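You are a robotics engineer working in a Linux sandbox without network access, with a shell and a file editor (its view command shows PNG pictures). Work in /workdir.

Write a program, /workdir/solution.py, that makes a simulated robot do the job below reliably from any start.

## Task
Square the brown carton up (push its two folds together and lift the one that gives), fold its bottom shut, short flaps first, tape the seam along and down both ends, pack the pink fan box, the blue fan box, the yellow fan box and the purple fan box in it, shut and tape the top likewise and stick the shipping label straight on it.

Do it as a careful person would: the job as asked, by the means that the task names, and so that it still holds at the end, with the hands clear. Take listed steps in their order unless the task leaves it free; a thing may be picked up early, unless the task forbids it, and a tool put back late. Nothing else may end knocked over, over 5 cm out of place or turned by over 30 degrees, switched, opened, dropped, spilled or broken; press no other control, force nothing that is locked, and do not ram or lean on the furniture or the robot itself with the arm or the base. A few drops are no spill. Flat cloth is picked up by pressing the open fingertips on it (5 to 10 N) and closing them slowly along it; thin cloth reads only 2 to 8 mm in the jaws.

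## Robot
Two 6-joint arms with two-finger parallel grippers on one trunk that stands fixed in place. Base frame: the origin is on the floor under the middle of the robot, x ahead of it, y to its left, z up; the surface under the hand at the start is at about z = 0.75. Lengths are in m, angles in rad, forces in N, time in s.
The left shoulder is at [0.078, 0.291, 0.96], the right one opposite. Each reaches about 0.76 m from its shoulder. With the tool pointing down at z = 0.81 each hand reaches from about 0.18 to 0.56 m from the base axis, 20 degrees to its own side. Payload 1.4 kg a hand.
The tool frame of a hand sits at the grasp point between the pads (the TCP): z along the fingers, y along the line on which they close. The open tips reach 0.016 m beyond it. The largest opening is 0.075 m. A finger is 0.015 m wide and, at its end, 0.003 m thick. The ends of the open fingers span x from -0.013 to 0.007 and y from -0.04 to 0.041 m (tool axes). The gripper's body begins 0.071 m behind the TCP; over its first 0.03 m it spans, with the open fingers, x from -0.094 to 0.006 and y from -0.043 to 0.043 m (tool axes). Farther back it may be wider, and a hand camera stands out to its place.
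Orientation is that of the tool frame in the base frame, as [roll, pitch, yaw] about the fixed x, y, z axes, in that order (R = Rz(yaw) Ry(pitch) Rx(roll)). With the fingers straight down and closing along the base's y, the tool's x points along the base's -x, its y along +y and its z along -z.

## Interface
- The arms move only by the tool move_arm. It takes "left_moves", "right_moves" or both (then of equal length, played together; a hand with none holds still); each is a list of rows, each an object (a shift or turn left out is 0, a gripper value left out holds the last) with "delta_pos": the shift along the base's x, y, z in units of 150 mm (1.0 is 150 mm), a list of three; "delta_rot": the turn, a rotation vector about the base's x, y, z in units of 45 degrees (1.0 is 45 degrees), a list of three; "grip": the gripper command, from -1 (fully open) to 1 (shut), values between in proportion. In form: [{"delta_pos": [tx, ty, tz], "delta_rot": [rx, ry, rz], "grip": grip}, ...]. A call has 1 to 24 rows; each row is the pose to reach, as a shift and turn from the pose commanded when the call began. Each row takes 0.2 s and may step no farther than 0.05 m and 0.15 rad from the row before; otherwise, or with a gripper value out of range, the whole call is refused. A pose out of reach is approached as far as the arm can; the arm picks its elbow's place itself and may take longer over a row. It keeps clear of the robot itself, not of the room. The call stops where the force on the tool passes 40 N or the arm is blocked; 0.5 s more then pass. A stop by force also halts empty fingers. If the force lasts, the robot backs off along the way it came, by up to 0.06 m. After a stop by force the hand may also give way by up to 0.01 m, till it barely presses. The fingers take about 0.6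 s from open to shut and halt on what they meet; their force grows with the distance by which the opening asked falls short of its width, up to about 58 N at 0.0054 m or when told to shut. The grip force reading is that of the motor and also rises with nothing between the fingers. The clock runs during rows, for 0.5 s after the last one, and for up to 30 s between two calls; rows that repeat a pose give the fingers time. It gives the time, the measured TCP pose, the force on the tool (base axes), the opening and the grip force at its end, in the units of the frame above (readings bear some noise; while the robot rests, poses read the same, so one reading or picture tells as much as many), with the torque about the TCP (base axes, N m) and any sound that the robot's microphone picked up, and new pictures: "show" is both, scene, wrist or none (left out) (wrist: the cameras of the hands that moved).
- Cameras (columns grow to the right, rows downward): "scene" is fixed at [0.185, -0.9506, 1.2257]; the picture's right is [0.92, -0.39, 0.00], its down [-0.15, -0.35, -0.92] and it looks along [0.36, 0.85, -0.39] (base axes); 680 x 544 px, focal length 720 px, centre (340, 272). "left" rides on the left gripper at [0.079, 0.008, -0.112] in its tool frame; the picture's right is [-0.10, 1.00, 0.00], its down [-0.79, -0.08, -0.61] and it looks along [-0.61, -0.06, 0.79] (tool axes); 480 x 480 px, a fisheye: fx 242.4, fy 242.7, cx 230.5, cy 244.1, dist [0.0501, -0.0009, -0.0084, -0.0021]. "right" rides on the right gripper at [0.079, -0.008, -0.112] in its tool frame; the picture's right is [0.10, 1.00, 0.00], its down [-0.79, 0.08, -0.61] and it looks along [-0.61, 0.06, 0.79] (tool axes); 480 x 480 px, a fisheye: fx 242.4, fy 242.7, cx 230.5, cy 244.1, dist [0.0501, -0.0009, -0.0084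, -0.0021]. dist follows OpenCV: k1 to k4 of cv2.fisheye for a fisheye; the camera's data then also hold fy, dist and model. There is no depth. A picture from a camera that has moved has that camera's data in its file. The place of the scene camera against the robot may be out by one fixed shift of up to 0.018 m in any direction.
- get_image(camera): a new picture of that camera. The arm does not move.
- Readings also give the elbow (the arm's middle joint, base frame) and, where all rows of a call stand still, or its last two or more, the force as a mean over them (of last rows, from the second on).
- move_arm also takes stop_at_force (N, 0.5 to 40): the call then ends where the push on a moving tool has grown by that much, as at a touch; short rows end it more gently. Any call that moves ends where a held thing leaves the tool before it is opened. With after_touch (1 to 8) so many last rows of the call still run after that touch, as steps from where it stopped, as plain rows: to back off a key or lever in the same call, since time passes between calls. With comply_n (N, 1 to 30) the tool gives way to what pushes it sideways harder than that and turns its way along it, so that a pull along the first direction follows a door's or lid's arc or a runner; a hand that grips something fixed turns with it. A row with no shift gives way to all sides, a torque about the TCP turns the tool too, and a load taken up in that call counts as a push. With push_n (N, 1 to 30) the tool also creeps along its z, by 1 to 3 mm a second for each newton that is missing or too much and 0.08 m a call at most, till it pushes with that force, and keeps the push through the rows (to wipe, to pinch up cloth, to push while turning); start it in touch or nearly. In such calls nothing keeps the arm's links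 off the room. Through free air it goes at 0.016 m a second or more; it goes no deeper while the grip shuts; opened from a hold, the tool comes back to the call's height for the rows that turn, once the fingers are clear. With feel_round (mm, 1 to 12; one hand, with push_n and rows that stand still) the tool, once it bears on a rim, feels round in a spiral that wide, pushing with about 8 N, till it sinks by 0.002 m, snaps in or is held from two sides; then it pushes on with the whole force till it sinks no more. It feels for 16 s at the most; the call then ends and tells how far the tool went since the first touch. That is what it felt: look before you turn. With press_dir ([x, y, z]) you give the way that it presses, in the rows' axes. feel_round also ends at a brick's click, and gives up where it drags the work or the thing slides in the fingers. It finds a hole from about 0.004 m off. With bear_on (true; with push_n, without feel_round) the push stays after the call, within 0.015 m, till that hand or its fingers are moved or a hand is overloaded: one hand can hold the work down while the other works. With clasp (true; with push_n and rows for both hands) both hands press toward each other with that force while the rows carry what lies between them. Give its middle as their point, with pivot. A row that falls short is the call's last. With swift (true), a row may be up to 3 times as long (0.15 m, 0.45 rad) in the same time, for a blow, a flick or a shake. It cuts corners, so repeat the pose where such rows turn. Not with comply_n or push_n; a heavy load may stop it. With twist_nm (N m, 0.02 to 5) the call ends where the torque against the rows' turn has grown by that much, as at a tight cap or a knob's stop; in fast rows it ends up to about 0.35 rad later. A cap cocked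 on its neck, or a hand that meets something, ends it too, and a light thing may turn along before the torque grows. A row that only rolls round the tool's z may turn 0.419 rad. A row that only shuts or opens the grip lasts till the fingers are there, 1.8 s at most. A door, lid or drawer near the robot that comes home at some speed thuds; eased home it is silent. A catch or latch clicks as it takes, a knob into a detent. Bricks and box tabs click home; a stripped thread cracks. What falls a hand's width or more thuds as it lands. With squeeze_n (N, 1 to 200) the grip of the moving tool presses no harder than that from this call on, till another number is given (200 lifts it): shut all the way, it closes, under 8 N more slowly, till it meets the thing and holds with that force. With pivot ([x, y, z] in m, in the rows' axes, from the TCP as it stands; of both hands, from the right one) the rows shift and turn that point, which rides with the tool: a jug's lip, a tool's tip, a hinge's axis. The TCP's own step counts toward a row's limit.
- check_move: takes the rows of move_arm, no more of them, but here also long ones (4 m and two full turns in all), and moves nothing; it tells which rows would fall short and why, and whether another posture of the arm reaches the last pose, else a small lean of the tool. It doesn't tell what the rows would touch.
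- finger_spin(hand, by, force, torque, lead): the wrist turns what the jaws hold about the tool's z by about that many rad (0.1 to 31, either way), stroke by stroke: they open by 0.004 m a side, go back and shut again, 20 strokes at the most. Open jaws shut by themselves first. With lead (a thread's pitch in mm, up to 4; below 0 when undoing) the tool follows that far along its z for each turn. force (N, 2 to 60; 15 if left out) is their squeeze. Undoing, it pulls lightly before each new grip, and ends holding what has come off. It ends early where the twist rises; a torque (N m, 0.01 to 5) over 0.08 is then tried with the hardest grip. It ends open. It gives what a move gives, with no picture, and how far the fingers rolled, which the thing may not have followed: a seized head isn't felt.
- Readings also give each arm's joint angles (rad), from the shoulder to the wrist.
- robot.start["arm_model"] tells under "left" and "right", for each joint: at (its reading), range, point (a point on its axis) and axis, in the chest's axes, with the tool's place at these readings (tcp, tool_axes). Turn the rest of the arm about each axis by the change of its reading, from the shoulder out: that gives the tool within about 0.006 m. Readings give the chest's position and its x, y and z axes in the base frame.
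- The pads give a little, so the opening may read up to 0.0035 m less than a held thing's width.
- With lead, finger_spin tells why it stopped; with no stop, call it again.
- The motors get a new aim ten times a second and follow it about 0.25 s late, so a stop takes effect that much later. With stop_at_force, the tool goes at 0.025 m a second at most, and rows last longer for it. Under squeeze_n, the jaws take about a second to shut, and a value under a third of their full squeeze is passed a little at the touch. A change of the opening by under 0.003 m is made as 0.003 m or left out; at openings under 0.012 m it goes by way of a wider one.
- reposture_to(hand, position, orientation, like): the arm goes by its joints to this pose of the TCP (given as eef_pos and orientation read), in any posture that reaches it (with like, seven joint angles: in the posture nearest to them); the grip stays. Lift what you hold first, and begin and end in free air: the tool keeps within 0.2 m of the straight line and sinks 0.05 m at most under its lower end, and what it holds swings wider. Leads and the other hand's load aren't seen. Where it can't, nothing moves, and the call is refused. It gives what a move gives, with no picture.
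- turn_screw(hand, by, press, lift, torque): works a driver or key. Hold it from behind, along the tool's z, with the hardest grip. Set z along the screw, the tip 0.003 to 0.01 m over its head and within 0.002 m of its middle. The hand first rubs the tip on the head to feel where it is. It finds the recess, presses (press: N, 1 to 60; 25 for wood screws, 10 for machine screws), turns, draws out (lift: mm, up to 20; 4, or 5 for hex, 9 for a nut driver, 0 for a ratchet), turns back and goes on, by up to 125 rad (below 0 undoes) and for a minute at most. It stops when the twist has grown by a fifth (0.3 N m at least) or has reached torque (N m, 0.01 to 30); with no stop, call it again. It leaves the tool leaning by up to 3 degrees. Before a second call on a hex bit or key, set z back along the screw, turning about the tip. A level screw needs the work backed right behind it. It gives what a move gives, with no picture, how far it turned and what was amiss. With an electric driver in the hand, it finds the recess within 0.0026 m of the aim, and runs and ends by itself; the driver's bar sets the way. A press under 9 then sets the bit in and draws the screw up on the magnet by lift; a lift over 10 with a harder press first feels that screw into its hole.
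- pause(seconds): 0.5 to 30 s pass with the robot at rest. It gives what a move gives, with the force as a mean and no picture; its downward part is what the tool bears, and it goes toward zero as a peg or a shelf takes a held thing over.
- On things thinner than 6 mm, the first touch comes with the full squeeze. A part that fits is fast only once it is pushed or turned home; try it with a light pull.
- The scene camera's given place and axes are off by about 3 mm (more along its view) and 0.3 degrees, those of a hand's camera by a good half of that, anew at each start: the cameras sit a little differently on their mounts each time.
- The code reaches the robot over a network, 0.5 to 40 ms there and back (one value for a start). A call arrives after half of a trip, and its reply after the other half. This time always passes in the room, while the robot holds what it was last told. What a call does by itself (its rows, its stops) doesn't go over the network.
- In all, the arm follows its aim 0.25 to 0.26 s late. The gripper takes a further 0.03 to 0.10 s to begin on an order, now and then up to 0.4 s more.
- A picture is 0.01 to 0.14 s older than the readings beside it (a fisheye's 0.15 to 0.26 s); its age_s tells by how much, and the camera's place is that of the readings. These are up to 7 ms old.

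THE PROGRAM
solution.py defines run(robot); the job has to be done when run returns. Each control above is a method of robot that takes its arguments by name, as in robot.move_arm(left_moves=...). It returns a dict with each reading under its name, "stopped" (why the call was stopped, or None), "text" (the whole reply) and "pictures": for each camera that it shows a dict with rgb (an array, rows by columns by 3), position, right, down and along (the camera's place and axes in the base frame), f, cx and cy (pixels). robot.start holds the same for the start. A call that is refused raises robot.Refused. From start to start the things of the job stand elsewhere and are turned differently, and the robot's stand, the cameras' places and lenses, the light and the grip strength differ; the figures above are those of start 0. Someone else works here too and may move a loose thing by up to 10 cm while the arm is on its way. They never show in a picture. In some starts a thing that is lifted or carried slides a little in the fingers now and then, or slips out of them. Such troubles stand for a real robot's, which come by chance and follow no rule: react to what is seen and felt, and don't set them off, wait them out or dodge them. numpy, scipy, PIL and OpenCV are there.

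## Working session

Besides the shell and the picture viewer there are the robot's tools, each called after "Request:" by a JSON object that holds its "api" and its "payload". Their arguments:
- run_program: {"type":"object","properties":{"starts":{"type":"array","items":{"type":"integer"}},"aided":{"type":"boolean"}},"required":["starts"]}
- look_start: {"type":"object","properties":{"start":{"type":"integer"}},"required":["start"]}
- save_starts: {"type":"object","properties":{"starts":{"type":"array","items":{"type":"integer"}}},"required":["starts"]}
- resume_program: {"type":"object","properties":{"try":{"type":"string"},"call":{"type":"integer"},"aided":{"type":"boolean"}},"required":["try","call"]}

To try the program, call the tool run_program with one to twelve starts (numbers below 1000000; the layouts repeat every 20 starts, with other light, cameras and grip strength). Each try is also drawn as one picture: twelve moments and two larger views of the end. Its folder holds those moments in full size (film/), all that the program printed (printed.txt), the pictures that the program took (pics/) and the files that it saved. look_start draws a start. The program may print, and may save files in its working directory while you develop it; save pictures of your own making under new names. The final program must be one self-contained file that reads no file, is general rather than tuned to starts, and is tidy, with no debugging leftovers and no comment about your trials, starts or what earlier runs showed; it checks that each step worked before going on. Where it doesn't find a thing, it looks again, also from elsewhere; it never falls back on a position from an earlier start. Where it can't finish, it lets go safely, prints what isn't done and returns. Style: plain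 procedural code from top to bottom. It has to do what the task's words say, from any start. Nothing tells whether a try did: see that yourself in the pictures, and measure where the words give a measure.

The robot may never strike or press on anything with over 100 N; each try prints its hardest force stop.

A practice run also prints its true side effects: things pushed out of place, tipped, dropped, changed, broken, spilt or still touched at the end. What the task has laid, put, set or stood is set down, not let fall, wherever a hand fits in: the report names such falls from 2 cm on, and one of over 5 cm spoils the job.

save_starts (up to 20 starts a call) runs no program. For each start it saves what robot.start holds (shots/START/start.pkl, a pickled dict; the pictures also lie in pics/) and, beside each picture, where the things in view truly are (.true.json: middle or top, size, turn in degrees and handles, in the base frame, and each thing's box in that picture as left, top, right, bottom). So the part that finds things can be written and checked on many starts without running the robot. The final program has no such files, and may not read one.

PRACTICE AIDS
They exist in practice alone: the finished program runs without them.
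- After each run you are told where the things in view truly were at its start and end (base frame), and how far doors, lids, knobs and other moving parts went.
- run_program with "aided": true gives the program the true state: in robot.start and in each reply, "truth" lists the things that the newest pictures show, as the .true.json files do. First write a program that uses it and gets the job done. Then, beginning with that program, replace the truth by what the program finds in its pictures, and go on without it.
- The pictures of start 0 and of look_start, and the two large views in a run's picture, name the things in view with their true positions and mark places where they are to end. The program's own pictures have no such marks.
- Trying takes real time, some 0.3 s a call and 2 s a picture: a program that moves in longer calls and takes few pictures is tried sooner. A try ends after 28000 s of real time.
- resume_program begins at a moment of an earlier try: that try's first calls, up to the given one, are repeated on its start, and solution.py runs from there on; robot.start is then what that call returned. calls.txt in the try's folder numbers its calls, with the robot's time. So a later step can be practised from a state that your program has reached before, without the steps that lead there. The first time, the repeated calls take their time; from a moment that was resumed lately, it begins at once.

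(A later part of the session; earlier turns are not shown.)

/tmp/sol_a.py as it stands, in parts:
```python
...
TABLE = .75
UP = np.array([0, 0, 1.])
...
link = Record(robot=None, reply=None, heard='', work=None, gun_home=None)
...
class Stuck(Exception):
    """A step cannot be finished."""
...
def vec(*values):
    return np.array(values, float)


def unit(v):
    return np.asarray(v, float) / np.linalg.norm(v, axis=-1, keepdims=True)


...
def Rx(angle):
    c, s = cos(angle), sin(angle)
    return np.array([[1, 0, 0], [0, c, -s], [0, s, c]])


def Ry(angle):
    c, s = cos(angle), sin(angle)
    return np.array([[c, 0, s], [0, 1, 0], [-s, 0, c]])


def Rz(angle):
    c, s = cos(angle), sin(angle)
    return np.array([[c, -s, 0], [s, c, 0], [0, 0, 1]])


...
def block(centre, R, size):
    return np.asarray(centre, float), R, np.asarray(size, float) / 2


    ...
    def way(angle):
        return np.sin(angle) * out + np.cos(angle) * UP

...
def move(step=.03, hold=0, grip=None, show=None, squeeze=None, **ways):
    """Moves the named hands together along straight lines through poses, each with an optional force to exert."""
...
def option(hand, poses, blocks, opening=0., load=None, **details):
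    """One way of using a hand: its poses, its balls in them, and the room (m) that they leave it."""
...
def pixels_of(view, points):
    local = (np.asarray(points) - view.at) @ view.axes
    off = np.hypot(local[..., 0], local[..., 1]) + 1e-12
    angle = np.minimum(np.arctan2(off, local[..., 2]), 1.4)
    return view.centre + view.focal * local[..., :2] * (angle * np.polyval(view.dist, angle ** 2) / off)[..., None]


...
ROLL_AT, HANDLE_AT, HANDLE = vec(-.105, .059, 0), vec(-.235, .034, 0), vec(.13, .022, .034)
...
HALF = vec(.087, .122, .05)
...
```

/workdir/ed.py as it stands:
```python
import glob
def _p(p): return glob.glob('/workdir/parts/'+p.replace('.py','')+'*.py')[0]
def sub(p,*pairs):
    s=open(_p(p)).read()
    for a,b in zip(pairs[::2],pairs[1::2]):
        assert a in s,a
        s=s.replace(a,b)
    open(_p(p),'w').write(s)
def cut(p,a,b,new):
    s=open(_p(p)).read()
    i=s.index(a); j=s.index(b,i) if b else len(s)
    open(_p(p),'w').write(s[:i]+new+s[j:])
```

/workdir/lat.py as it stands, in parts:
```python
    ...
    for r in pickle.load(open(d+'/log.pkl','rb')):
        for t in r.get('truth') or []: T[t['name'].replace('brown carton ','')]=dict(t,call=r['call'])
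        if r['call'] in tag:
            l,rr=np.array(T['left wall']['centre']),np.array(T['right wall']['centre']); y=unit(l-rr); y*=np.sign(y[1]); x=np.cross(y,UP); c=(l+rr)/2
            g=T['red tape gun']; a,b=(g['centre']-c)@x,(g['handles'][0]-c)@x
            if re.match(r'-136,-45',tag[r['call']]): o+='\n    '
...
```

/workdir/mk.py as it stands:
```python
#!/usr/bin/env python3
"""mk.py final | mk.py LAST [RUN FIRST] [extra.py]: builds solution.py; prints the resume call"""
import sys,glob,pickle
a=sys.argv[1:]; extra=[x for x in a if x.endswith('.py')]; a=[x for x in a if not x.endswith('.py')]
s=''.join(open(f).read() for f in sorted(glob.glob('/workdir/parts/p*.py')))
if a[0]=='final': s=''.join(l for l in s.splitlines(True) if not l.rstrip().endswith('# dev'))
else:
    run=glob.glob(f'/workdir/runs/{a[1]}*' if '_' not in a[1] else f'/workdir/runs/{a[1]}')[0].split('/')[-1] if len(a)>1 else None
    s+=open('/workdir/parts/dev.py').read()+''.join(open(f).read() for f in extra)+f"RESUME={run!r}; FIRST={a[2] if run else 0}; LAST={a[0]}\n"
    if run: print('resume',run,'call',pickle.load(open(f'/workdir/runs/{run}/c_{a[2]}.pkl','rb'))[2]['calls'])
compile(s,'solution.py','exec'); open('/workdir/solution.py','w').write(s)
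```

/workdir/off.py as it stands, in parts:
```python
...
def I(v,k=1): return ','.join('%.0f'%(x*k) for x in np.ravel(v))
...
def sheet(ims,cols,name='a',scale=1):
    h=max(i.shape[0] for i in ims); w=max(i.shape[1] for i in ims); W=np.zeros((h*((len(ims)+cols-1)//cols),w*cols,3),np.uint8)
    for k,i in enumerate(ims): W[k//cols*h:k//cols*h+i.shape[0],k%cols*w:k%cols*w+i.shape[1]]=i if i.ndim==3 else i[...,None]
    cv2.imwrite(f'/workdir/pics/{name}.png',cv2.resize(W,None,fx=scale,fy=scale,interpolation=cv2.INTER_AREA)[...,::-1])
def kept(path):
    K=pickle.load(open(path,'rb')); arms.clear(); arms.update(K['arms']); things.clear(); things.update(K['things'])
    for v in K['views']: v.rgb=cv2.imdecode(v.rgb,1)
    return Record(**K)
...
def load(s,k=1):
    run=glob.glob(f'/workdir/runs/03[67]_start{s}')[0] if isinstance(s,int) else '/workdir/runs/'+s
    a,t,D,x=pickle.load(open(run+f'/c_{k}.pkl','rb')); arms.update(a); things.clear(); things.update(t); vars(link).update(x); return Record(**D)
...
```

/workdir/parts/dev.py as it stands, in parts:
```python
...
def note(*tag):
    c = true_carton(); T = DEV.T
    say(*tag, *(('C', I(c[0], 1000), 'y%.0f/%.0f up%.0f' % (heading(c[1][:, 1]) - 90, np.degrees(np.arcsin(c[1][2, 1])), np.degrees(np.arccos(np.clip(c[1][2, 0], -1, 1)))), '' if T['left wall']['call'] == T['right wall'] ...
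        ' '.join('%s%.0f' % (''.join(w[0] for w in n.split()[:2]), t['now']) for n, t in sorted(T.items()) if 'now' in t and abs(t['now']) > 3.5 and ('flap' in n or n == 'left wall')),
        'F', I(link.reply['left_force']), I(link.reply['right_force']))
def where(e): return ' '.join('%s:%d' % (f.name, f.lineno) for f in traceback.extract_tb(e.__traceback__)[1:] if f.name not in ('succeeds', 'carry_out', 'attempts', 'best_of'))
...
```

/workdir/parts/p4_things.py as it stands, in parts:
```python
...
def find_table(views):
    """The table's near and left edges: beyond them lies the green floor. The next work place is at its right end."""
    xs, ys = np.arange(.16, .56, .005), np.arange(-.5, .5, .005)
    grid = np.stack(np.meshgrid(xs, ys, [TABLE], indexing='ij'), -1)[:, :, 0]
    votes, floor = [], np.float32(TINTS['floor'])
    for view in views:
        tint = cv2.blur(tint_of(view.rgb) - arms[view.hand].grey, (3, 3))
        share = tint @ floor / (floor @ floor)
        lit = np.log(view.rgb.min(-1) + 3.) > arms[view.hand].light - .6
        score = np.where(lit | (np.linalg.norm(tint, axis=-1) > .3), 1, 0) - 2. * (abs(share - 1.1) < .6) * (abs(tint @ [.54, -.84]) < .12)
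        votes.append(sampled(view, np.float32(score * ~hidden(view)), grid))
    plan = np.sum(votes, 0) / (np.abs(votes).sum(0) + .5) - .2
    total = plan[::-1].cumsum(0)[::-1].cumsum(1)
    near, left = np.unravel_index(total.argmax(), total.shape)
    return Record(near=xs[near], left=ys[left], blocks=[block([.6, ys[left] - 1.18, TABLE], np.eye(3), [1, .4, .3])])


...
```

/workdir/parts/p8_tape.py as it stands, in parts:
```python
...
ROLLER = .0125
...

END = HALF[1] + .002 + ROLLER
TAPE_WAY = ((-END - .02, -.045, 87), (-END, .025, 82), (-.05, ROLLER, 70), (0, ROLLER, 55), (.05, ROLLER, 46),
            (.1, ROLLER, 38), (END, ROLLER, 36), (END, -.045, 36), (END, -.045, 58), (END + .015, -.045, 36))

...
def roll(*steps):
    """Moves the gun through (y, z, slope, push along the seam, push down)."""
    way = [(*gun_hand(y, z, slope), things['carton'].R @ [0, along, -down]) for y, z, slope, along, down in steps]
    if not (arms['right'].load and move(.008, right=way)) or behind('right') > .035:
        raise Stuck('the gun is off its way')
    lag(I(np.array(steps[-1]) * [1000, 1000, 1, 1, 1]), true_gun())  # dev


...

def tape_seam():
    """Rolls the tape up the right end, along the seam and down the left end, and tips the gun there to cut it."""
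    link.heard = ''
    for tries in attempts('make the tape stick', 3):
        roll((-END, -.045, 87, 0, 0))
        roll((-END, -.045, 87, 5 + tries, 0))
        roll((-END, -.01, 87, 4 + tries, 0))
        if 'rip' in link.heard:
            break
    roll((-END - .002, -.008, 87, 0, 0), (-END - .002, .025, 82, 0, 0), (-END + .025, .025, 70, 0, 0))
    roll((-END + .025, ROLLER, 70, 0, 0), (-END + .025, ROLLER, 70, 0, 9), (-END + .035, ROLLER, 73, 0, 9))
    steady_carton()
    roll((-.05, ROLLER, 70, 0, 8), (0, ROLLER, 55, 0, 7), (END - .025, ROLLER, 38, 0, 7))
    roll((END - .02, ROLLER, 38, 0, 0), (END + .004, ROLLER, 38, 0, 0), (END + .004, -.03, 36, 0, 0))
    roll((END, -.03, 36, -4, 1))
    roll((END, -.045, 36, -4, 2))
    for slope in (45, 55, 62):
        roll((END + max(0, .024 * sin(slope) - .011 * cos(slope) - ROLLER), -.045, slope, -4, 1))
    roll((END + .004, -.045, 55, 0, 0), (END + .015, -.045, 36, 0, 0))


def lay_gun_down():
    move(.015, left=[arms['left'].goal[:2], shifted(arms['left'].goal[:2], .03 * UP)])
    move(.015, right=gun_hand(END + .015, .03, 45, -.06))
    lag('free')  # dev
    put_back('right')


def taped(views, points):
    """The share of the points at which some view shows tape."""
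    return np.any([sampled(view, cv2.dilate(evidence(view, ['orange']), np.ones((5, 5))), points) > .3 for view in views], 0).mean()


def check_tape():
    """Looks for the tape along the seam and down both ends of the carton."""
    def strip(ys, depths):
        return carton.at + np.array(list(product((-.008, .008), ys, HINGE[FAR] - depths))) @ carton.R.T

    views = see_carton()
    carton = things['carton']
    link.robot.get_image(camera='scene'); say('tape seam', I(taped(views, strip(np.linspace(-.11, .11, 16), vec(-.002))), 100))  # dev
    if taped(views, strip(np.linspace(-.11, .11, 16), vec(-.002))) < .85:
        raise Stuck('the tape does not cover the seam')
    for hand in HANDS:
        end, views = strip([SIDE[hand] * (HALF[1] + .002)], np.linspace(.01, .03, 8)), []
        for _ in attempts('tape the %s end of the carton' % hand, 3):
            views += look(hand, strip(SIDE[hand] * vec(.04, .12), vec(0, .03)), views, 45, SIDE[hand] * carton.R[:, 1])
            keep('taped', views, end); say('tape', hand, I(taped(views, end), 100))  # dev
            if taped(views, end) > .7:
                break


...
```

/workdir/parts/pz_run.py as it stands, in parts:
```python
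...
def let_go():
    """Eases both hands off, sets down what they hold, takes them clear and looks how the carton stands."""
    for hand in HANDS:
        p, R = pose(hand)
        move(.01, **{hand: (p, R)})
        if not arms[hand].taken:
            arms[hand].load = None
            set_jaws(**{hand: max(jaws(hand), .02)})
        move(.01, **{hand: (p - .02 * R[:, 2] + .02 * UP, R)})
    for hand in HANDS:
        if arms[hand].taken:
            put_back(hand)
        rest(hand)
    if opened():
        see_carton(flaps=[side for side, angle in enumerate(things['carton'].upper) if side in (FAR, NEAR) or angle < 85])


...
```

```bash
cd /workdir; cat > e1.py <<'E'
from ed import *
sub('p4_things',"""    return Record(near=xs[near], left=ys[left], blocks=[block([.6, ys[left] - 1.18, TABLE], np.eye(3), [1, .4, .3])])
""","""    corner, next_place = vec(xs[near], ys[left], TABLE), (([.1, -1.19, 0], [.3, .4, .03]), ([.585, -1.18, 0], [.7, .4, .3]))
    return Record(near=corner[0], left=corner[1], blocks=[block(corner + at, np.eye(3), size) for at, size in next_place])
""")
sub('pz_run',"""        move(.01, **{hand: (p - .02 * R[:, 2] + .02 * UP, R)})
""","""        way = [(p - .02 * R[:, 2] + height * UP, R) for height in (.02, .05, .08)]
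        move(.01, **{hand: way[:1] + [at for at in way[1:] if option(hand, [at], []).room > 0]})
""")
E
python3 e1.py; rm -f pics/a.png; cat > v.py <<'E'
from off import *
ims=[]
for s,n in ((127,0),(128,3),(130,0),(130,3),(139,0),(139,3)):
    K=kept(sorted(glob.glob(f'runs/068_start{s}/k*taped.pkl'))[n]); v=K.views[-1]; c=pixels_of(v,K.extra).mean(0).astype(int)
    ims.append(cv2.resize(np.pad(v.rgb,((60,60),(60,60),(0,0)))[c[1]:c[1]+120,c[0]:c[0]+120],None,fx=2.5,fy=2.5,interpolation=cv2.INTER_CUBIC))
sheet(ims,3)
E
python3 v.py; grep -A16 "hold ('50" runs/068_start127/dev.txt | cut -c1-75
```

```text
#222 hold ('50', -123, 68, 30) 31
#223 off d1,-3,-4 d1,-3,3 C 390,-162,886 y36/0 up180  bb90 fb90 ft-4 lb91 l
#226 heard rip, rip, rip
#227 heard rip, rip
#227 112,12,38,0,7 h3,-2,6 d0,-1,3 d-1,-5,-3 C 390,-162,886 y36/0 up180 old
#228 140,-30,36,0,0 h5,-1,4 d-1,-2,4 d1,1,5 C 390,-162,886 y36/0 up180 old 
#229 heard snap, rip
#229 136,-30,36,-4,1 h3,-2,5 d-2,-1,2 d0,2,3 C 390,-162,886 y36/0 up180 old
#230 136,-45,36,-4,2 h3,-1,6 d-1,-1,2 d-1,0,3 C 390,-162,886 y36/0 up180 ol
#231 heard rip
#231 136,-45,45,-4,1 h3,-2,5 d-2,-1,3 d-1,1,1 C 390,-162,886 y36/0 up180 ol
#232 heard snap
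#232 137,-45,55,-4,1 h3,-2,5 d-2,-1,2 d-0,4,3 C 390,-162,886 y36/0 up180 ol
#233 140,-45,62,-4,1 h4,-3,5 d-2,-1,2 d0,3,5 C 390,-162,886 y36/0 up180 old
#234 152,-45,36,0,0 h3,-1,5 d1,-1,2 d0,-1,4 C 390,-162,886 y36/0 up180 old 
#236 free d-1,0,-7 d1,2,1 C 390,-162,886 y36/0 up180 old bb90 fb90 ft-4 lb9
#243 down gun 216,-524,30 3,-3,5 -1,0,-3
```

View /workdir/pics/a.png

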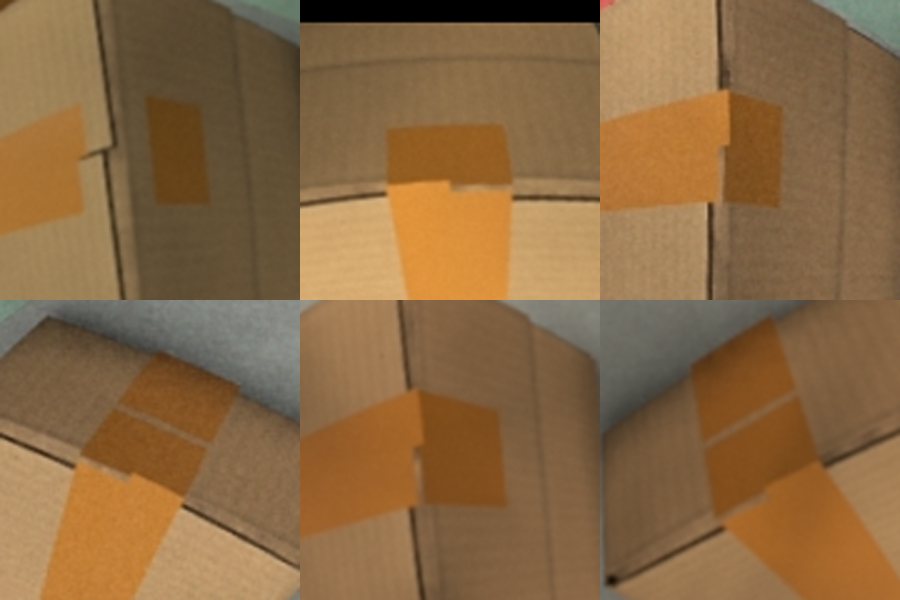

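```bash
cd /workdir; cat > e1.py <<'E'
from off import *
import re
for d in sorted(glob.glob('runs/06[0-8]*')):
    if not glob.glob(d+'/log.pkl'): continue
    Ls=open(d+'/dev.txt').read().split('\n')
    for i,l in enumerate(Ls):
        if ' 112,12,38,0,7 ' in l:
            seg=[x.split() for x in Ls[i:i+7]]; o=''
            for w in seg:
                if len(w)<3: break
                o+=' '+(''.join(w[2:]) if w[1]=='heard' else '['+w[4]+' '+w[-1]+']')
                if w[1].startswith('136,-30'): break
            if 'snap' in o or d[5:8]=='068': print(d[5:8],d[-3:],o)
E
python3 e1.py; cat > e1.py <<'E'
from off import *
for s,c0 in ((127,227),):
  L={r['call']:r for r in pickle.load(open(f'runs/068_start{s}/log.pkl','rb'))}
  for c in range(c0-1,c0+4): print(c,L[c]['t'],L[c].get('heard'),[l for l in L[c]['text'].split('\n') if not l.startswith(('left','right','chest','t:'))])
E
python3 e1.py
```

```text
066 102  [d-2,-6,-5 1,-1,2] [d-1,-1,3 0,0,-4] snap,rip [d-1,0,-3 -2,3,-5]
066 114  [d-3,-3,-6 1,-2,0] snap [d1,-2,7 -0,1,-3] [d0,-1,3 -3,4,-3]
068 127  [d-1,-5,-3 1,-2,1] [d1,1,5 0,1,-4] snap,rip [d0,2,3 -2,4,-5]
068 127  [d-2,-5,-5 -1,-1,2] [d1,-0,1 0,-0,-3] [d-3,-9,-7 -1,1,-3]
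068 127  [d-2,-5,-4 0,-1,2] [d1,-1,1 1,0,-3] [d-3,-8,-6 -2,2,-6]
068 127  [d-1,-5,-4 -1,-1,2] [d1,0,1 1,-0,-4] [d-3,-8,-8 -1,0,-4]
068 128  [d-2,-4,-5 0,0,2] [d1,0,2 0,0,-4] [d-4,-18,-7 -1,1,-3]
068 128  [d-3,-5,-4 0,-3,1] [d-0,3,7 1,2,-2] rip [d-2,-2,1 -2,3,-4]
068 128  [d-1,-8,-4 0,-1,4] [d2,-2,3 0,-1,-3] rip [d0,-3,0 -2,4,-5]
068 130  [d-2,-3,-6 1,-1,2] [d1,3,5 0,0,-3] rip [d-0,1,3 -2,4,-3]
068 130  [d-2,-2,-6 -0,-1,1] [d2,3,6 -0,0,-4] rip [d0,0,2 -2,4,-4]
068 133  [d-2,-1,-4 1,-1,0] [d-1,1,7 -1,0,-4] rip [d-1,-1,2 -2,1,-5]
068 133  [d-2,-6,-6 0,-2,1] [d1,0,-1 -0,0,-3] rip [d-1,-1,-5 -4,3,-3]
068 134  [d-1,-1,-6 0,-1,1] [d-0,-0,4 0,-0,-3] rip [d-2,-3,-2 -3,4,-3]
068 134  [d-3,-3,-5 -0,-1,3] [d0,-1,1 0,0,-4] [d-5,-10,-7 -0,1,-5]
068 134  [d-3,-4,-4 1,-1,2] [d-0,-1,0 0,-0,-3] [d-4,-10,-7 -2,2,-4]
068 134  [d-2,-6,-4 -0,-2,2] [d0,-0,-1 -0,-1,-5] [d-4,-10,-8 -1,2,-3]
068 137  [d-1,-3,-4 -0,-1,3] [d1,-1,2 -0,-0,-2] [d-5,-19,-9 0,1,-5]
068 137  [d-5,-4,-3 1,-2,1] [d-1,0,4 0,-1,-3] rip [d-3,1,-1 -3,4,-3]
068 137  [d-1,-5,-2 1,-2,2] [d2,0,6 0,1,-3] rip [d1,-1,2 -2,4,-2]
068 139  [d-2,-4,-4 0,-0,2] [d-1,1,3 -0,0,-3] rip [d-2,1,-3 -4,3,-2]
068 139  [d-2,-5,-3 0,-1,2] [d-0,0,-0 0,0,-3] rip [d-3,-10,-6 -2,2,-4]
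226 452.3 rip, rip, rip ['heard: rip, rip, rip']
227 456.4 rip, rip ['heard: rip, rip']
228 459.8 None []
229 461.3 snap, rip ['heard: snap, rip']
230 462.4 None []
```

```bash
cd /workdir; cat > e1.py <<'E'
from off import *
import re
O=[]
for d in sorted(glob.glob('runs/06[68]*')):
    if not glob.glob(d+'/log.pkl'): continue
    tag={}
    for l in open(d+'/dev.txt'):
        w=l.split()
        if w[1] in ('112,12,38,0,7','136,-30,36,-4,1'): tag[int(w[0][1:])]=w[1]
    T={}; LL=pickle.load(open(d+'/log.pkl','rb'))
    for k,r in enumerate(LL):
        for t in r.get('truth') or []: T[t['name'].replace('brown carton ','')]=dict(t,call=r['call'])
        if r['call'] in tag:
            l,rr=np.array(T['left wall']['centre']),np.array(T['right wall']['centre']); y=unit(l-rr); y*=np.sign(y[1]); x=np.cross(y,UP); c=(l+rr)/2
            g=T['red tape gun']; C=np.column_stack([x,y,UP]); a,b=(g['centre']-c)@C,(g['handles'][0]-c)@C
            s=np.degrees(np.arctan2(b[2]-a[2],b[1]-a[1]))+10.5
            p=b-Rz(-90)@Ry(s)@Rx(90)@HANDLE_AT-[0,0,.053]
            if tag[r['call']][:3]=='112': p0=p; t0=r['t']
            elif np.linalg.norm(r['left_force'])>8: O.append((.124-p0[1]-p[2],d[5:8],d[-3:],I(p0,1000),I(p,1000),'s%.0f'%s,'%.1f'%(r['t']-t0),r.get('heard')))
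for o in sorted(O): print('%.3f'%o[0],*o[1:])
E
python3 e1.py
```

```text
0.034 066 115 1,115,10 1,137,-25 s35 4.9 rip
0.035 068 134 -1,114,10 -2,136,-25 s35 4.9 rip
0.036 066 119 -9,108,11 -5,136,-20 s35 4.7 rip
0.036 066 115 -2,112,11 -2,136,-24 s35 5.1 rip
0.038 068 128 6,112,10 6,137,-25 s35 4.9 rip
0.038 068 130 2,110,10 2,136,-23 s35 4.9 rip
0.039 068 130 0,109,11 -1,137,-24 s35 4.9 rip
0.040 068 137 2,109,11 3,136,-24 s35 4.9 rip
0.040 066 117 6,107,11 6,136,-23 s36 5.0 rip
0.042 066 105 1,106,10 2,135,-23 s35 5.1 rip
0.042 068 133 5,107,11 6,136,-26 s35 5.1 rip
0.042 066 114 3,110,9 3,137,-29 s35 5.0 rip
0.043 066 105 0,105,11 1,137,-24 s36 5.2 rip
0.043 066 115 2,108,12 1,136,-27 s35 5.1 rip
0.043 066 115 27,108,10 31,135,-27 s35 5.1 rip
0.044 066 113 12,107,10 15,135,-27 s35 4.8 rip
0.044 066 116 15,108,10 15,136,-28 s36 4.7 rip
0.045 066 114 17,105,11 21,137,-27 s37 4.9 None
0.047 068 137 -2,107,10 0,138,-30 s36 4.9 rip
0.047 068 139 -3,106,11 -3,137,-29 s35 4.8 rip
0.048 066 108 -2,105,11 -2,137,-29 s36 4.9 rip
0.048 066 107 -12,105,12 -14,137,-29 s37 5.0 rip
0.048 066 119 8,102,11 7,136,-26 s35 4.7 None
0.049 068 128 3,104,10 2,136,-29 s36 5.0 rip
0.049 066 105 17,103,11 19,136,-29 s36 4.9 rip
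0.050 066 107 -33,104,11 -35,134,-29 s36 4.9 rip
0.050 068 133 3,106,9 3,136,-32 s36 4.9 rip
0.050 066 102 -1,104,10 0,137,-30 s35 4.7 rip
0.055 068 127 2,101,11 3,137,-32 s37 4.9 snap, rip
0.058 066 102 5,101,11 5,136,-35 s36 4.7 snap, rip
```

```bash
cd /workdir; cat > e1.py <<'E'
from ed import *
sub('p8_tape',"-.045,","-TAIL,","END = HALF[1] + .002 + ROLLER\n","END = HALF[1] + .002 + ROLLER\nTAIL = .054\n",
"(END - .025, ROLLER, 38, 0, 7))","(END - .021, ROLLER, 38, 0, 7))",
"roll((END - .02, ROLLER, 38, 0, 0), (END + .004, ROLLER, 38, 0, 0), (END + .004, -.03, 36, 0, 0))","roll((END - .019, ROLLER, 38, 0, 0), (END + .004, ROLLER, 38, 0, 0), (END + .004, -.02, 36, 0, 0))",
"roll((END, -.03, 36, -4, 1))","roll((END, -.02, 36, -4, 1))",
"""    for slope in (45, 55, 62):""","""    parted = 'snap' in link.heard
    for slope in (45, 55, 62):""",
"""(END + .015, -TAIL, 36, 0, 0))
""","""(END + .015, -TAIL, 36, 0, 0))
    return not parted
""",
"""tips the gun there to cut it.""","""tips the gun there to cut it.

    Tells whether the strip stayed in one piece.
    """,
"""    tape_seam()
    lay_gun_down()
""","""    whole = tape_seam()
    lay_gun_down()
    if not whole:
        raise Stuck('the tape has parted')
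""","np.linspace(.01, .03, 8)","np.linspace(.006, .034, 8)","if taped(views, end) > .7:","if taped(views, end) > .8:")
E
python3 e1.py; sed -n '/^def tape_seam/,/^def taped/p' parts/p8_tape.py; ./mk.py 14
```

```text
def tape_seam():
    """Rolls the tape up the right end, along the seam and down the left end, and tips the gun there to cut it.

    Tells whether the strip stayed in one piece.
    """
    link.heard = ''
    for tries in attempts('make the tape stick', 3):
        roll((-END, -TAIL, 87, 0, 0))
        roll((-END, -TAIL, 87, 5 + tries, 0))
        roll((-END, -.01, 87, 4 + tries, 0))
        if 'rip' in link.heard:
            break
    roll((-END - .002, -.008, 87, 0, 0), (-END - .002, .025, 82, 0, 0), (-END + .025, .025, 70, 0, 0))
    roll((-END + .025, ROLLER, 70, 0, 0), (-END + .025, ROLLER, 70, 0, 9), (-END + .035, ROLLER, 73, 0, 9))
    steady_carton()
    roll((-.05, ROLLER, 70, 0, 8), (0, ROLLER, 55, 0, 7), (END - .021, ROLLER, 38, 0, 7))
    roll((END - .019, ROLLER, 38, 0, 0), (END + .004, ROLLER, 38, 0, 0), (END + .004, -.02, 36, 0, 0))
    roll((END, -.02, 36, -4, 1))
    roll((END, -TAIL, 36, -4, 2))
    parted = 'snap' in link.heard
    for slope in (45, 55, 62):
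        roll((END + max(0, .024 * sin(slope) - .011 * cos(slope) - ROLLER), -TAIL, slope, -4, 1))
    roll((END + .004, -TAIL, 55, 0, 0), (END + .015, -TAIL, 36, 0, 0))
    return not parted


def lay_gun_down():
    move(.015, left=[arms['left'].goal[:2], shifted(arms['left'].goal[:2], .03 * UP)])
    move(.015, right=gun_hand(END + .015, .03, 45, -.06))
    lag('free')  # dev
    put_back('right')


def taped(views, points):
```

Request:
{"api": "run_program", "payload": {"starts": [147,154,156,120,121,123,124,126,129,131], "aided": true}}

```text
start 147: the program ran to its end; ended at 964 s after 495 calls; force stops 0; side effects: ct purple lead a on the floor; ct purple lead a was pushed out of place; ct white lead a was pushed out of place; picture: runs/069_start147/film.png
truly, at the start (base frame, m): brown carton middle [0.376, -0.057, 0.752], turned -81.0 degrees; pink fan box middle [0.394, 0.149, 0.77], turned 171.0 degrees; brown carton inside top [0.331, -0.064, 0.838], turned -81.0 degrees; blue fan box middle [0.352, 0.269, 0.77], turned 172.0 degrees; yellow fan box middle [0.578, 0.167, 0.77], turned -1.0 degrees; purple fan box middle [0.614, -0.008, 0.77], turned -91.0 degrees; shipping label middle [0.702, -0.299, 0.825], turned -86.0 degrees; brown carton front bottom flap middle [0.283, -0.072, 0.752], turned to 0.0 degrees (shut 90.0, open 0.0); brown carton left bottom flap middle [0.281, -0.036, 0.759], turned to 0.0 degrees (shut 90.0, open 0.0); brown carton left wall middle [0.37, -0.023, 0.759], turned to 2.0 degrees (shut 90.0, open 0.0); brown carton back bottom flap middle [0.309, -0.239, 0.762], turned to 0.0 degrees (shut 90.0, open 0.0); brown carton back wall middle [0.401, -0.225, 0.762], turned to 178.0 degrees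 (shut 90.0, open 0.0); brown carton left top flap middle [0.459, -0.009, 0.759], turned to 0.0 degrees (shut 90.0, open 0.0); brown carton front top flap middle [0.468, -0.043, 0.752], turned to 0.0 degrees (shut 90.0, open 0.0); brown carton right bottom flap middle [0.318, -0.274, 0.755], turned to -0.0 degrees (shut 90.0, open 0.0); brown carton right wall middle [0.407, -0.26, 0.755], turned to 2.0 degrees (shut 90.0, open 0.0)
truly, at the end (base frame, m): brown carton middle [0.328, -0.207, 0.886], turned -54.0 degrees; pink fan box middle [0.317, 0.174, 0.77], turned 180.0 degrees; brown carton inside top [0.398, -0.157, 0.931], turned -54.0 degrees; blue fan box middle [0.352, 0.269, 0.77], turned 172.0 degrees; yellow fan box middle [0.578, 0.167, 0.77], turned -1.0 degrees; purple fan box middle [0.614, -0.008, 0.77], turned -91.0 degrees; shipping label middle [0.702, -0.299, 0.825], turned -86.0 degrees; brown carton front bottom flap middle [0.363, -0.182, 0.937], turned to 90.3 degrees (shut 90.0, open 0.0); brown carton left bottom flap middle [0.353, -0.096, 0.932], turned to 91.4 degrees (shut 90.0, open 0.0); brown carton back bottom flap middle [0.437, -0.136, 0.937], turned to 90.4 degrees (shut 90.0, open 0.0); brown carton right bottom flap middle [0.447, -0.223, 0.928], turned to 97.3 degrees (shut 90.0, open 0.0); brown carton left wall middle [0.329, -0.06, 0.886], turned to 87.8 degrees (shut 90.0, open 0.0); brown carton back wall middle [0.472, -0.111, 0.886], turned to 92.2 degrees (shut 90.0, open 0.0); brown carton right wall middle [0.471, -0.258, 0.886], turned to 87.8 degrees (shut 90.0, open 0.0); brown carton front top flap middle [0.328, -0.207, 0.793], turned to 1.5 degrees (shut 90.0, open 0.0); brown carton left top flap middle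 [0.329, -0.06, 0.797], turned to -0.0 degrees (shut 90.0, open 0.0)
truly, parts that move: brown carton front bottom flap turns from 90 (shut) to 0 (open) degrees: 0 at the start, 0 to 90.3 on the way, 90.3 at the end; brown carton left bottom flap turns from 90 (shut) to 0 (open) degrees: 0 at the start, 0 to 148.3 on the way, 91.4 at the end; brown carton left wall turns from 90 (shut) to 0 (open) degrees: 2 at the start, 2 to 135 on the way, 87.8 at the end; brown carton back bottom flap turns from 90 (shut) to 0 (open) degrees: 0 at the start, -0.2 to 90.4 on the way, 90.4 at the end; brown carton back wall turns from 90 (shut) to 0 (open) degrees: 178 at the start, 45 to 178 on the way, 92.2 at the end; brown carton left top flap turns from 90 (shut) to 0 (open) degrees: 0 at the start, 0 to 0 on the way, -0 at the end; brown carton front top flap turns from 90 (shut) to 0 (open) degrees: 0 at the start, -3.4 to 3.5 on the way, 1.5 at the end; brown carton right bottom flap turns from 90 (shut) to 0 (open) degrees: -0 at the start, -0 to 160.5 on the way, 97.3 at the end
Trouble: failed to tape the left end of the carton
Trouble: failed to tape the left end of the carton
Trouble: failed to tape the left end of the carton

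start 154: the program ran to its end; ended at 881 s after 464 calls; force stops 0; side effects: none; picture: runs/069_start154/film.png
truly, at the start (base frame, m): brown carton middle [0.472, -0.019, 0.752], turned -83.0 degrees; pink fan box middle [0.435, 0.195, 0.77], turned 2.0 degrees; brown carton inside top [0.428, -0.024, 0.838], turned -83.0 degrees; blue fan box middle [0.435, 0.285, 0.77], turned -3.0 degrees; yellow fan box middle [0.69, 0.085, 0.77], turned -109.0 degrees; purple fan box middle [0.594, 0.232, 0.77], turned 20.0 degrees; shipping label middle [0.73, -0.28, 0.825], turned -90.0 degrees; brown carton front bottom flap middle [0.379, -0.03, 0.752], turned to 0.0 degrees (shut 90.0, open 0.0); brown carton back bottom flap middle [0.399, -0.199, 0.762], turned to 0.0 degrees (shut 90.0, open 0.0); brown carton left bottom flap middle [0.378, 0.005, 0.759], turned to 0.0 degrees (shut 90.0, open 0.0); brown carton right bottom flap middle [0.407, -0.233, 0.755], turned to -0.0 degrees (shut 90.0, open 0.0); brown carton left wall middle [0.468, 0.016, 0.759], turned to 2.0 degrees (shut 90.0, open 0.0); brown carton back wall middle [0.492, -0.188, 0.762], turned to 178.0 degrees (shut 90.0, open 0.0); brown carton right wall middle [0.496, -0.223, 0.755], turned to 2.0 degrees (shut 90.0, open 0.0); brown carton front top flap middle [0.565, -0.008, 0.752], turned to 0.0 degrees (shut 90.0, open 0.0); brown carton left top flap middle [0.557, 0.027, 0.759], turned to 0.0 degrees (shut 90.0, open 0.0)
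truly, at the end (base frame, m): brown carton middle [0.342, -0.201, 0.886], turned -44.0 degrees; pink fan box middle [0.435, 0.195, 0.77], turned 2.0 degrees; brown carton inside top [0.403, -0.139, 0.931], turned -44.0 degrees; blue fan box middle [0.435, 0.285, 0.77], turned -3.0 degrees; yellow fan box middle [0.69, 0.085, 0.77], turned -109.0 degrees; purple fan box middle [0.594, 0.232, 0.77], turned 20.0 degrees; shipping label middle [0.73, -0.28, 0.825], turned -90.0 degrees; brown carton front bottom flap middle [0.372, -0.17, 0.937], turned to 90.3 degrees (shut 90.0, open 0.0); brown carton right bottom flap middle [0.463, -0.196, 0.924], turned to 101.9 degrees (shut 90.0, open 0.0); brown carton back bottom flap middle [0.438, -0.113, 0.937], turned to 90.4 degrees (shut 90.0, open 0.0); brown carton left bottom flap middle [0.348, -0.087, 0.931], turned to 92.4 degrees (shut 90.0, open 0.0); brown carton right wall middle [0.492, -0.227, 0.886], turned to 87.7 degrees (shut 90.0, open 0.0); brown carton back wall middle [0.468, -0.082, 0.886], turned to 92.3 degrees (shut 90.0, open 0.0); brown carton left wall middle [0.318, -0.056, 0.886], turned to 87.7 degrees (shut 90.0, open 0.0); brown carton front top flap middle [0.343, -0.2, 0.793], turned to 1.7 degrees (shut 90.0, open 0.0); brown carton right top flap middle [0.492, -0.227, 0.797], turned to -0.0 degrees (shut 90.0, open 0.0)
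truly, parts that move: brown carton front bottom flap turns from 90 (shut) to 0 (open) degrees: 0 at the start, 0 to 90.4 on the way, 90.3 at the end; brown carton back bottom flap turns from 90 (shut) to 0 (open) degrees: 0 at the start, 0 to 90.6 on the way, 90.4 at the end; brown carton left bottom flap turns from 90 (shut) to 0 (open) degrees: 0 at the start, 0 to 147 on the way, 92.4 at the end; brown carton right bottom flap turns from 90 (shut) to 0 (open) degrees: -0 at the start, -0 to 167.4 on the way, 101.9 at the end; brown carton left wall turns from 90 (shut) to 0 (open) degrees: 2 at the start, 2 to 134.1 on the way, 87.7 at the end; brown carton back wall turns from 90 (shut) to 0 (open) degrees: 178 at the start, 45.9 to 178 on the way, 92.3 at the end; brown carton right wall turns from 90 (shut) to 0 (open) degrees: 2 at the start, 2 to 134.1 on the way, 87.7 at the end; brown carton front top flap turns from 90 (shut) to 0 (open) degrees: 0 at the start, -1.8 to 2.1 on the way, 1.7 at the end
Trouble: failed to steady the carton
Trouble: failed to tape the left end of the carton
Trouble: failed to steady the carton

start 156: the program ran to its end; ended at 252 s after 131 calls; force stops 0; side effects: none; picture: runs/069_start156/film.png
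truly, at the start (base frame, m): brown carton middle [0.392, -0.031, 0.752], turned -96.0 degrees; pink fan box middle [0.234, 0.123, 0.77], turned 5.0 degrees; brown carton inside top [0.348, -0.026, 0.838], turned -96.0 degrees; blue fan box middle [0.281, 0.212, 0.77], turned 10.0 degrees; yellow fan box middle [0.47, 0.161, 0.77], turned -6.0 degrees; purple fan box middle [0.513, 0.243, 0.77], turned -8.0 degrees; shipping label middle [0.605, -0.374, 0.825], turned -66.0 degrees; brown carton left bottom flap middle [0.306, 0.014, 0.759], turned to 0.0 degrees (shut 90.0, open 0.0); brown carton front bottom flap middle [0.299, -0.021, 0.752], turned to 0.0 degrees (shut 90.0, open 0.0); brown carton back bottom flap middle [0.281, -0.19, 0.762], turned to 0.0 degrees (shut 90.0, open 0.0); brown carton left wall middle [0.396, 0.004, 0.759], turned to 2.0 degrees (shut 90.0, open 0.0); brown carton back wall middle [0.375, -0.2, 0.762], turned to 178.0 degrees (shut 90.0, open 0.0); brown carton left top flap middle [0.485, -0.005, 0.759], turned to 0.0 degrees (shut 90.0, open 0.0); brown carton front top flap middle [0.485, -0.04, 0.752], turned to 0.0 degrees (shut 90.0, open 0.0); brown carton back top flap middle [0.468, -0.209, 0.762], turned to 0.0 degrees (shut 90.0, open 0.0); carton leaflet middle [0.671, -0.037, 0.883], turned -95.0 degrees
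truly, at the end (base frame, m): pink fan box middle [0.23, 0.147, 0.77], turned 23.0 degrees; brown carton inside top [0.36, 0.014, 0.838], turned -99.0 degrees; blue fan box middle [0.279, 0.219, 0.77], turned 7.0 degrees; yellow fan box middle [0.428, 0.151, 0.77], turned -10.0 degrees; purple fan box middle [0.513, 0.243, 0.77], turned -8.0 degrees; shipping label middle [0.605, -0.374, 0.825], turned -66.0 degrees; red tape gun middle [0.301, -0.551, 0.779], turned -8.0 degrees; small black plug middle [0.269, -0.714, 0.754], turned 0.0 degrees; small white plug middle [0.313, -0.714, 0.754], turned 0.0 degrees; small pink plug middle [0.225, -0.714, 0.754], turned 0.0 degrees; small purple plug middle [0.357, -0.714, 0.754], turned 0.0 degrees; brown carton right wall middle [0.371, -0.196, 0.755], turned to 2.0 degrees (shut 90.0, open 0.0); brown carton right bottom flap middle [0.283, -0.181, 0.755], turned to 0.0 degrees (shut 90.0, open 0.0); brown carton right top flap middle [0.46, -0.21, 0.755], turned to 0.0 degrees (shut 90.0, open 0.0); brown carton back wall middle [0.377, -0.161, 0.762], turned to 178.0 degrees (shut 90.0, open 0.0); brown carton back bottom flap middle [0.284, -0.146, 0.761], turned to 0.3 degrees (shut 90.0, open 0.0)
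truly, parts that move: brown carton left bottom flap turns from 90 (shut) to 0 (open) degrees: 0 at the start, 0 to 0.1 on the way, 0.1 at the end; brown carton front bottom flap turns from 90 (shut) to 0 (open) degrees: 0 at the start, 0 to 0 on the way, 0 at the end; brown carton back bottom flap turns from 90 (shut) to 0 (open) degrees: 0 at the start, 0 to 0.3 on the way, 0.3 at the end; brown carton left wall turns from 90 (shut) to 0 (open) degrees: 2 at the start, 2 to 2 on the way, 2 at the end; brown carton back wall turns from 90 (shut) to 0 (open) degrees: 178 at the start, 178 to 178 on the way, 178 at the end; brown carton left top flap turns from 90 (shut) to 0 (open) degrees: 0 at the start, 0 to 0.1 on the way, 0.1 at the end; brown carton front top flap turns from 90 (shut) to 0 (open) degrees: 0 at the start, 0 to 0 on the way, 0 at the end; brown carton back top flap turns from 90 (shut) to 0 (open) degrees: 0 at the start, 0 to 0.3 on the way, 0.3 at the end
Trouble: there is no room to push the folds
Trouble: there is no room to push the folds
Trouble: there is no room to push the folds

start 120: the program ran to its end; ended at 1062 s after 552 calls; force stops 0; side effects: none; picture: runs/069_start120/film.png
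truly, at the start (base frame, m): brown carton middle [0.32, -0.072, 0.752], turned -89.0 degrees; pink fan box middle [0.319, 0.108, 0.77], turned -3.0 degrees; brown carton inside top [0.275, -0.072, 0.838], turned -89.0 degrees; blue fan box middle [0.286, 0.208, 0.77], turned -5.0 degrees; yellow fan box middle [0.575, 0.018, 0.77], turned 71.0 degrees; purple fan box middle [0.529, 0.16, 0.77], turned 161.0 degrees; shipping label middle [0.677, -0.366, 0.825], turned -119.0 degrees; brown carton back wall middle [0.321, -0.242, 0.762], turned to 178.0 degrees (shut 90.0, open 0.0); brown carton back top flap middle [0.415, -0.241, 0.762], turned to 0.0 degrees (shut 90.0, open 0.0); brown carton right wall middle [0.322, -0.277, 0.755], turned to 2.0 degrees (shut 90.0, open 0.0); brown carton right top flap middle [0.412, -0.276, 0.755], turned to -0.0 degrees (shut 90.0, open 0.0); brown carton back bottom flap middle [0.227, -0.243, 0.762], turned to 0.0 degrees (shut 90.0, open 0.0); brown carton right bottom flap middle [0.232, -0.278, 0.755], turned to -0.0 degrees (shut 90.0, open 0.0); brown carton front top flap middle [0.413, -0.071, 0.752], turned to 0.0 degrees (shut 90.0, open 0.0); brown carton left wall middle [0.319, -0.037, 0.759], turned to 2.0 degrees (shut 90.0, open 0.0); brown carton left top flap middle [0.409, -0.036, 0.759], turned to 0.0 degrees (shut 90.0, open 0.0)
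truly, at the end (base frame, m): brown carton middle [0.339, -0.204, 0.886], turned -51.0 degrees; pink fan box middle [0.399, 0.16, 0.77], turned 90.0 degrees; brown carton inside top [0.406, -0.15, 0.931], turned -51.0 degrees; blue fan box middle [0.286, 0.208, 0.77], turned -5.0 degrees; yellow fan box middle [0.575, 0.018, 0.77], turned 71.0 degrees; purple fan box middle [0.529, 0.16, 0.77], turned 161.0 degrees; shipping label middle [0.677, -0.366, 0.825], turned -119.0 degrees; brown carton front bottom flap middle [0.372, -0.177, 0.937], turned to 90.3 degrees (shut 90.0, open 0.0); brown carton left bottom flap middle [0.357, -0.092, 0.932], turned to 91.4 degrees (shut 90.0, open 0.0); brown carton right bottom flap middle [0.459, -0.213, 0.928], turned to 96.7 degrees (shut 90.0, open 0.0); brown carton left wall middle [0.332, -0.058, 0.886], turned to 87.7 degrees (shut 90.0, open 0.0); brown carton back bottom flap middle [0.444, -0.127, 0.937], turned to 90.4 degrees (shut 90.0, open 0.0); brown carton right wall middle [0.485, -0.247, 0.886], turned to 87.7 degrees (shut 90.0, open 0.0); brown carton back wall middle [0.478, -0.1, 0.886], turned to 92.3 degrees (shut 90.0, open 0.0); brown carton left top flap middle [0.332, -0.058, 0.797], turned to 0.4 degrees (shut 90.0, open 0.0); brown carton front top flap middle [0.34, -0.204, 0.793], turned to 1.7 degrees (shut 90.0, open 0.0)
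truly, parts that move: brown carton back wall turns from 90 (shut) to 0 (open) degrees: 178 at the start, 45 to 178 on the way, 92.3 at the end; brown carton back top flap turns from 90 (shut) to 0 (open) degrees: 0 at the start, -0.7 to 2.7 on the way, 2.2 at the end; brown carton right wall turns from 90 (shut) to 0 (open) degrees: 2 at the start, 2 to 135 on the way, 87.7 at the end; brown carton right top flap turns from 90 (shut) to 0 (open) degrees: -0 at the start, -0 to -0 on the way, -0 at the end; brown carton back bottom flap turns from 90 (shut) to 0 (open) degrees: 0 at the start, -2.5 to 90.4 on the way, 90.4 at the end; brown carton right bottom flap turns from 90 (shut) to 0 (open) degrees: -0 at the start, -0 to 159.5 on the way, 96.7 at the end; brown carton front top flap turns from 90 (shut) to 0 (open) degrees: 0 at the start, -2.1 to 3 on the way, 1.7 at the end; brown carton left wall turns from 90 (shut) to 0 (open) degrees: 2 at the start, 2 to 135 on the way, 87.7 at the end
Trouble: failed to tape the left end of the carton
Trouble: failed to tape the left end of the carton
Trouble: failed to tape the left end of the carton

start 121: the program ran to its end; ended at 2228 s after 1117 calls; force stops 0; side effects: none; picture: runs/069_start121/film.png
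truly, at the start (base frame, m): brown carton middle [0.325, -0.045, 0.752], turned -90.0 degrees; pink fan box middle [0.378, 0.146, 0.77], turned 169.0 degrees; brown carton inside top [0.28, -0.045, 0.838], turned -90.0 degrees; blue fan box middle [0.258, 0.155, 0.77], turned -100.0 degrees; yellow fan box middle [0.549, 0.119, 0.77], turned 55.0 degrees; purple fan box middle [0.445, 0.235, 0.77], turned 3.0 degrees; shipping label middle [0.58, -0.33, 0.825], turned -90.0 degrees; brown carton left wall middle [0.325, -0.01, 0.759], turned to 2.0 degrees (shut 90.0, open 0.0); brown carton back wall middle [0.325, -0.215, 0.762], turned to 178.0 degrees (shut 90.0, open 0.0); brown carton front bottom flap middle [0.231, -0.045, 0.752], turned to 0.0 degrees (shut 90.0, open 0.0); brown carton left bottom flap middle [0.235, -0.01, 0.759], turned to 0.0 degrees (shut 90.0, open 0.0); brown carton front top flap middle [0.419, -0.045, 0.752], turned to 0.0 degrees (shut 90.0, open 0.0); brown carton left top flap middle [0.415, -0.01, 0.759], turned to 0.0 degrees (shut 90.0, open 0.0); brown carton back bottom flap middle [0.231, -0.215, 0.762], turned to 0.0 degrees (shut 90.0, open 0.0); brown carton back top flap middle [0.419, -0.215, 0.762], turned to 0.0 degrees (shut 90.0, open 0.0); label feeder middle [0.606, -0.33, 0.787], turned -90.0 degrees
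truly, at the end (base frame, m): brown carton middle [0.339, -0.22, 0.802], turned 129.0 degrees; shipping label middle [0.58, -0.33, 0.825], turned -90.0 degrees; brown carton right top flap middle [0.355, -0.101, 0.849], turned to 90.1 degrees (shut 90.0, open 0.0); brown carton front top flap middle [0.372, -0.193, 0.853], turned to 90.2 degrees (shut 90.0, open 0.0); brown carton back top flap middle [0.436, -0.132, 0.853], turned to 90.2 degrees (shut 90.0, open 0.0); brown carton right wall middle [0.326, -0.069, 0.802], turned to 87.7 degrees (shut 90.0, open 0.0); brown carton back wall middle [0.469, -0.105, 0.802], turned to 92.3 degrees (shut 90.0, open 0.0); brown carton left top flap middle [0.453, -0.224, 0.849], turned to 90.0 degrees (shut 90.0, open 0.0); carton leaflet middle [0.714, 0.01, 0.883], turned -90.0 degrees; brown carton left wall middle [0.482, -0.257, 0.802], turned to 87.7 degrees (shut 90.0, open 0.0); label feeder middle [0.606, -0.33, 0.787], turned -90.0 degrees; red tape gun middle [0.383, -0.492, 0.779], turned 15.0 degrees
truly, parts that move: brown carton left wall turns from 90 (shut) to 0 (open) degrees: 2 at the start, 2 to 135 on the way, 87.7 at the end; brown carton back wall turns from 90 (shut) to 0 (open) degrees: 178 at the start, 45 to 178 on the way, 92.3 at the end; brown carton front bottom flap turns from 90 (shut) to 0 (open) degrees: 0 at the start, 0 to 90.4 on the way, 90 at the end; brown carton left bottom flap turns from 90 (shut) to 0 (open) degrees: 0 at the start, 0 to 148.5 on the way, 89.7 at the end; brown carton front top flap turns from 90 (shut) to 0 (open) degrees: 0 at the start, -108.6 to 90.3 on the way, 90.2 at the end; brown carton left top flap turns from 90 (shut) to 0 (open) degrees: 0 at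 the start, 0 to 97.5 on the way, 90 at the end; brown carton back bottom flap turns from 90 (shut) to 0 (open) degrees: 0 at the start, 0 to 90.5 on the way, 90 at the end; brown carton back top flap turns from 90 (shut) to 0 (open) degrees: 0 at the start, -0.5 to 90.3 on the way, 90.2 at the end
Trouble: failed to tape the left end of the carton
Trouble: failed to tape the left end of the carton
Trouble: the tape has parted
Trouble: the tape has parted
Trouble: the tape has parted

start 123: the program ran to its end; ended at 1714 s after 892 calls; force stops 0; side effects: none; picture: runs/069_start123/film.png
truly, at the start (base frame, m): brown carton middle [0.302, -0.025, 0.752], turned -81.0 degrees; pink fan box middle [0.255, 0.201, 0.77], turned -3.0 degrees; brown carton inside top [0.258, -0.032, 0.838], turned -81.0 degrees; blue fan box middle [0.261, 0.283, 0.77], turned -5.0 degrees; yellow fan box middle [0.488, 0.164, 0.77], turned -15.0 degrees; purple fan box middle [0.53, 0.025, 0.77], turned -88.0 degrees; shipping label middle [0.54, -0.253, 0.825], turned -91.0 degrees; brown carton back wall middle [0.329, -0.192, 0.762], turned to 178.0 degrees (shut 90.0, open 0.0); brown carton back bottom flap middle [0.236, -0.207, 0.762], turned to 0.0 degrees (shut 90.0, open 0.0); brown carton back top flap middle [0.421, -0.178, 0.762], turned to 0.0 degrees (shut 90.0, open 0.0); brown carton left wall middle [0.297, 0.01, 0.759], turned to 2.0 degrees (shut 90.0, open 0.0); brown carton front bottom flap middle [0.209, -0.039, 0.752], turned to 0.0 degrees (shut 90.0, open 0.0); brown carton front top flap middle [0.395, -0.01, 0.752], turned to 0.0 degrees (shut 90.0, open 0.0); brown carton left bottom flap middle [0.208, -0.004, 0.759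], turned to 0.0 degrees (shut 90.0, open 0.0); brown carton left top flap middle [0.386, 0.024, 0.759], turned to 0.0 degrees (shut 90.0, open 0.0); red tape gun middle [0.331, -0.389, 0.779], turned 2.0 degrees
truly, at the end (base frame, m): brown carton middle [0.329, -0.128, 0.802], turned 129.0 degrees; shipping label middle [0.538, -0.257, 0.825], turned -88.0 degrees; brown carton front top flap middle [0.363, -0.1, 0.853], turned to 90.2 degrees (shut 90.0, open 0.0); brown carton left top flap middle [0.443, -0.132, 0.849], turned to 90.0 degrees (shut 90.0, open 0.0); brown carton back top flap middle [0.426, -0.04, 0.853], turned to 90.2 degrees (shut 90.0, open 0.0); brown carton right top flap middle [0.346, -0.008, 0.849], turned to 90.6 degrees (shut 90.0, open 0.0); brown carton left wall middle [0.472, -0.164, 0.802], turned to 87.7 degrees (shut 90.0, open 0.0); brown carton right wall middle [0.317, 0.024, 0.802], turned to 87.7 degrees (shut 90.0, open 0.0); brown carton back wall middle [0.46, -0.013, 0.802], turned to 92.3 degrees (shut 90.0, open 0.0); brown carton back bottom flap middle [0.426, -0.04, 0.752], turned to 90.0 degrees (shut 90.0, open 0.0); label feeder middle [0.564, -0.257, 0.787], turned -88.0 degrees; carton leaflet middle [0.696, 0.054, 0.883], turned -91.0 degrees; red tape gun middle [0.319, -0.504, 0.779], turned 34.0 degrees
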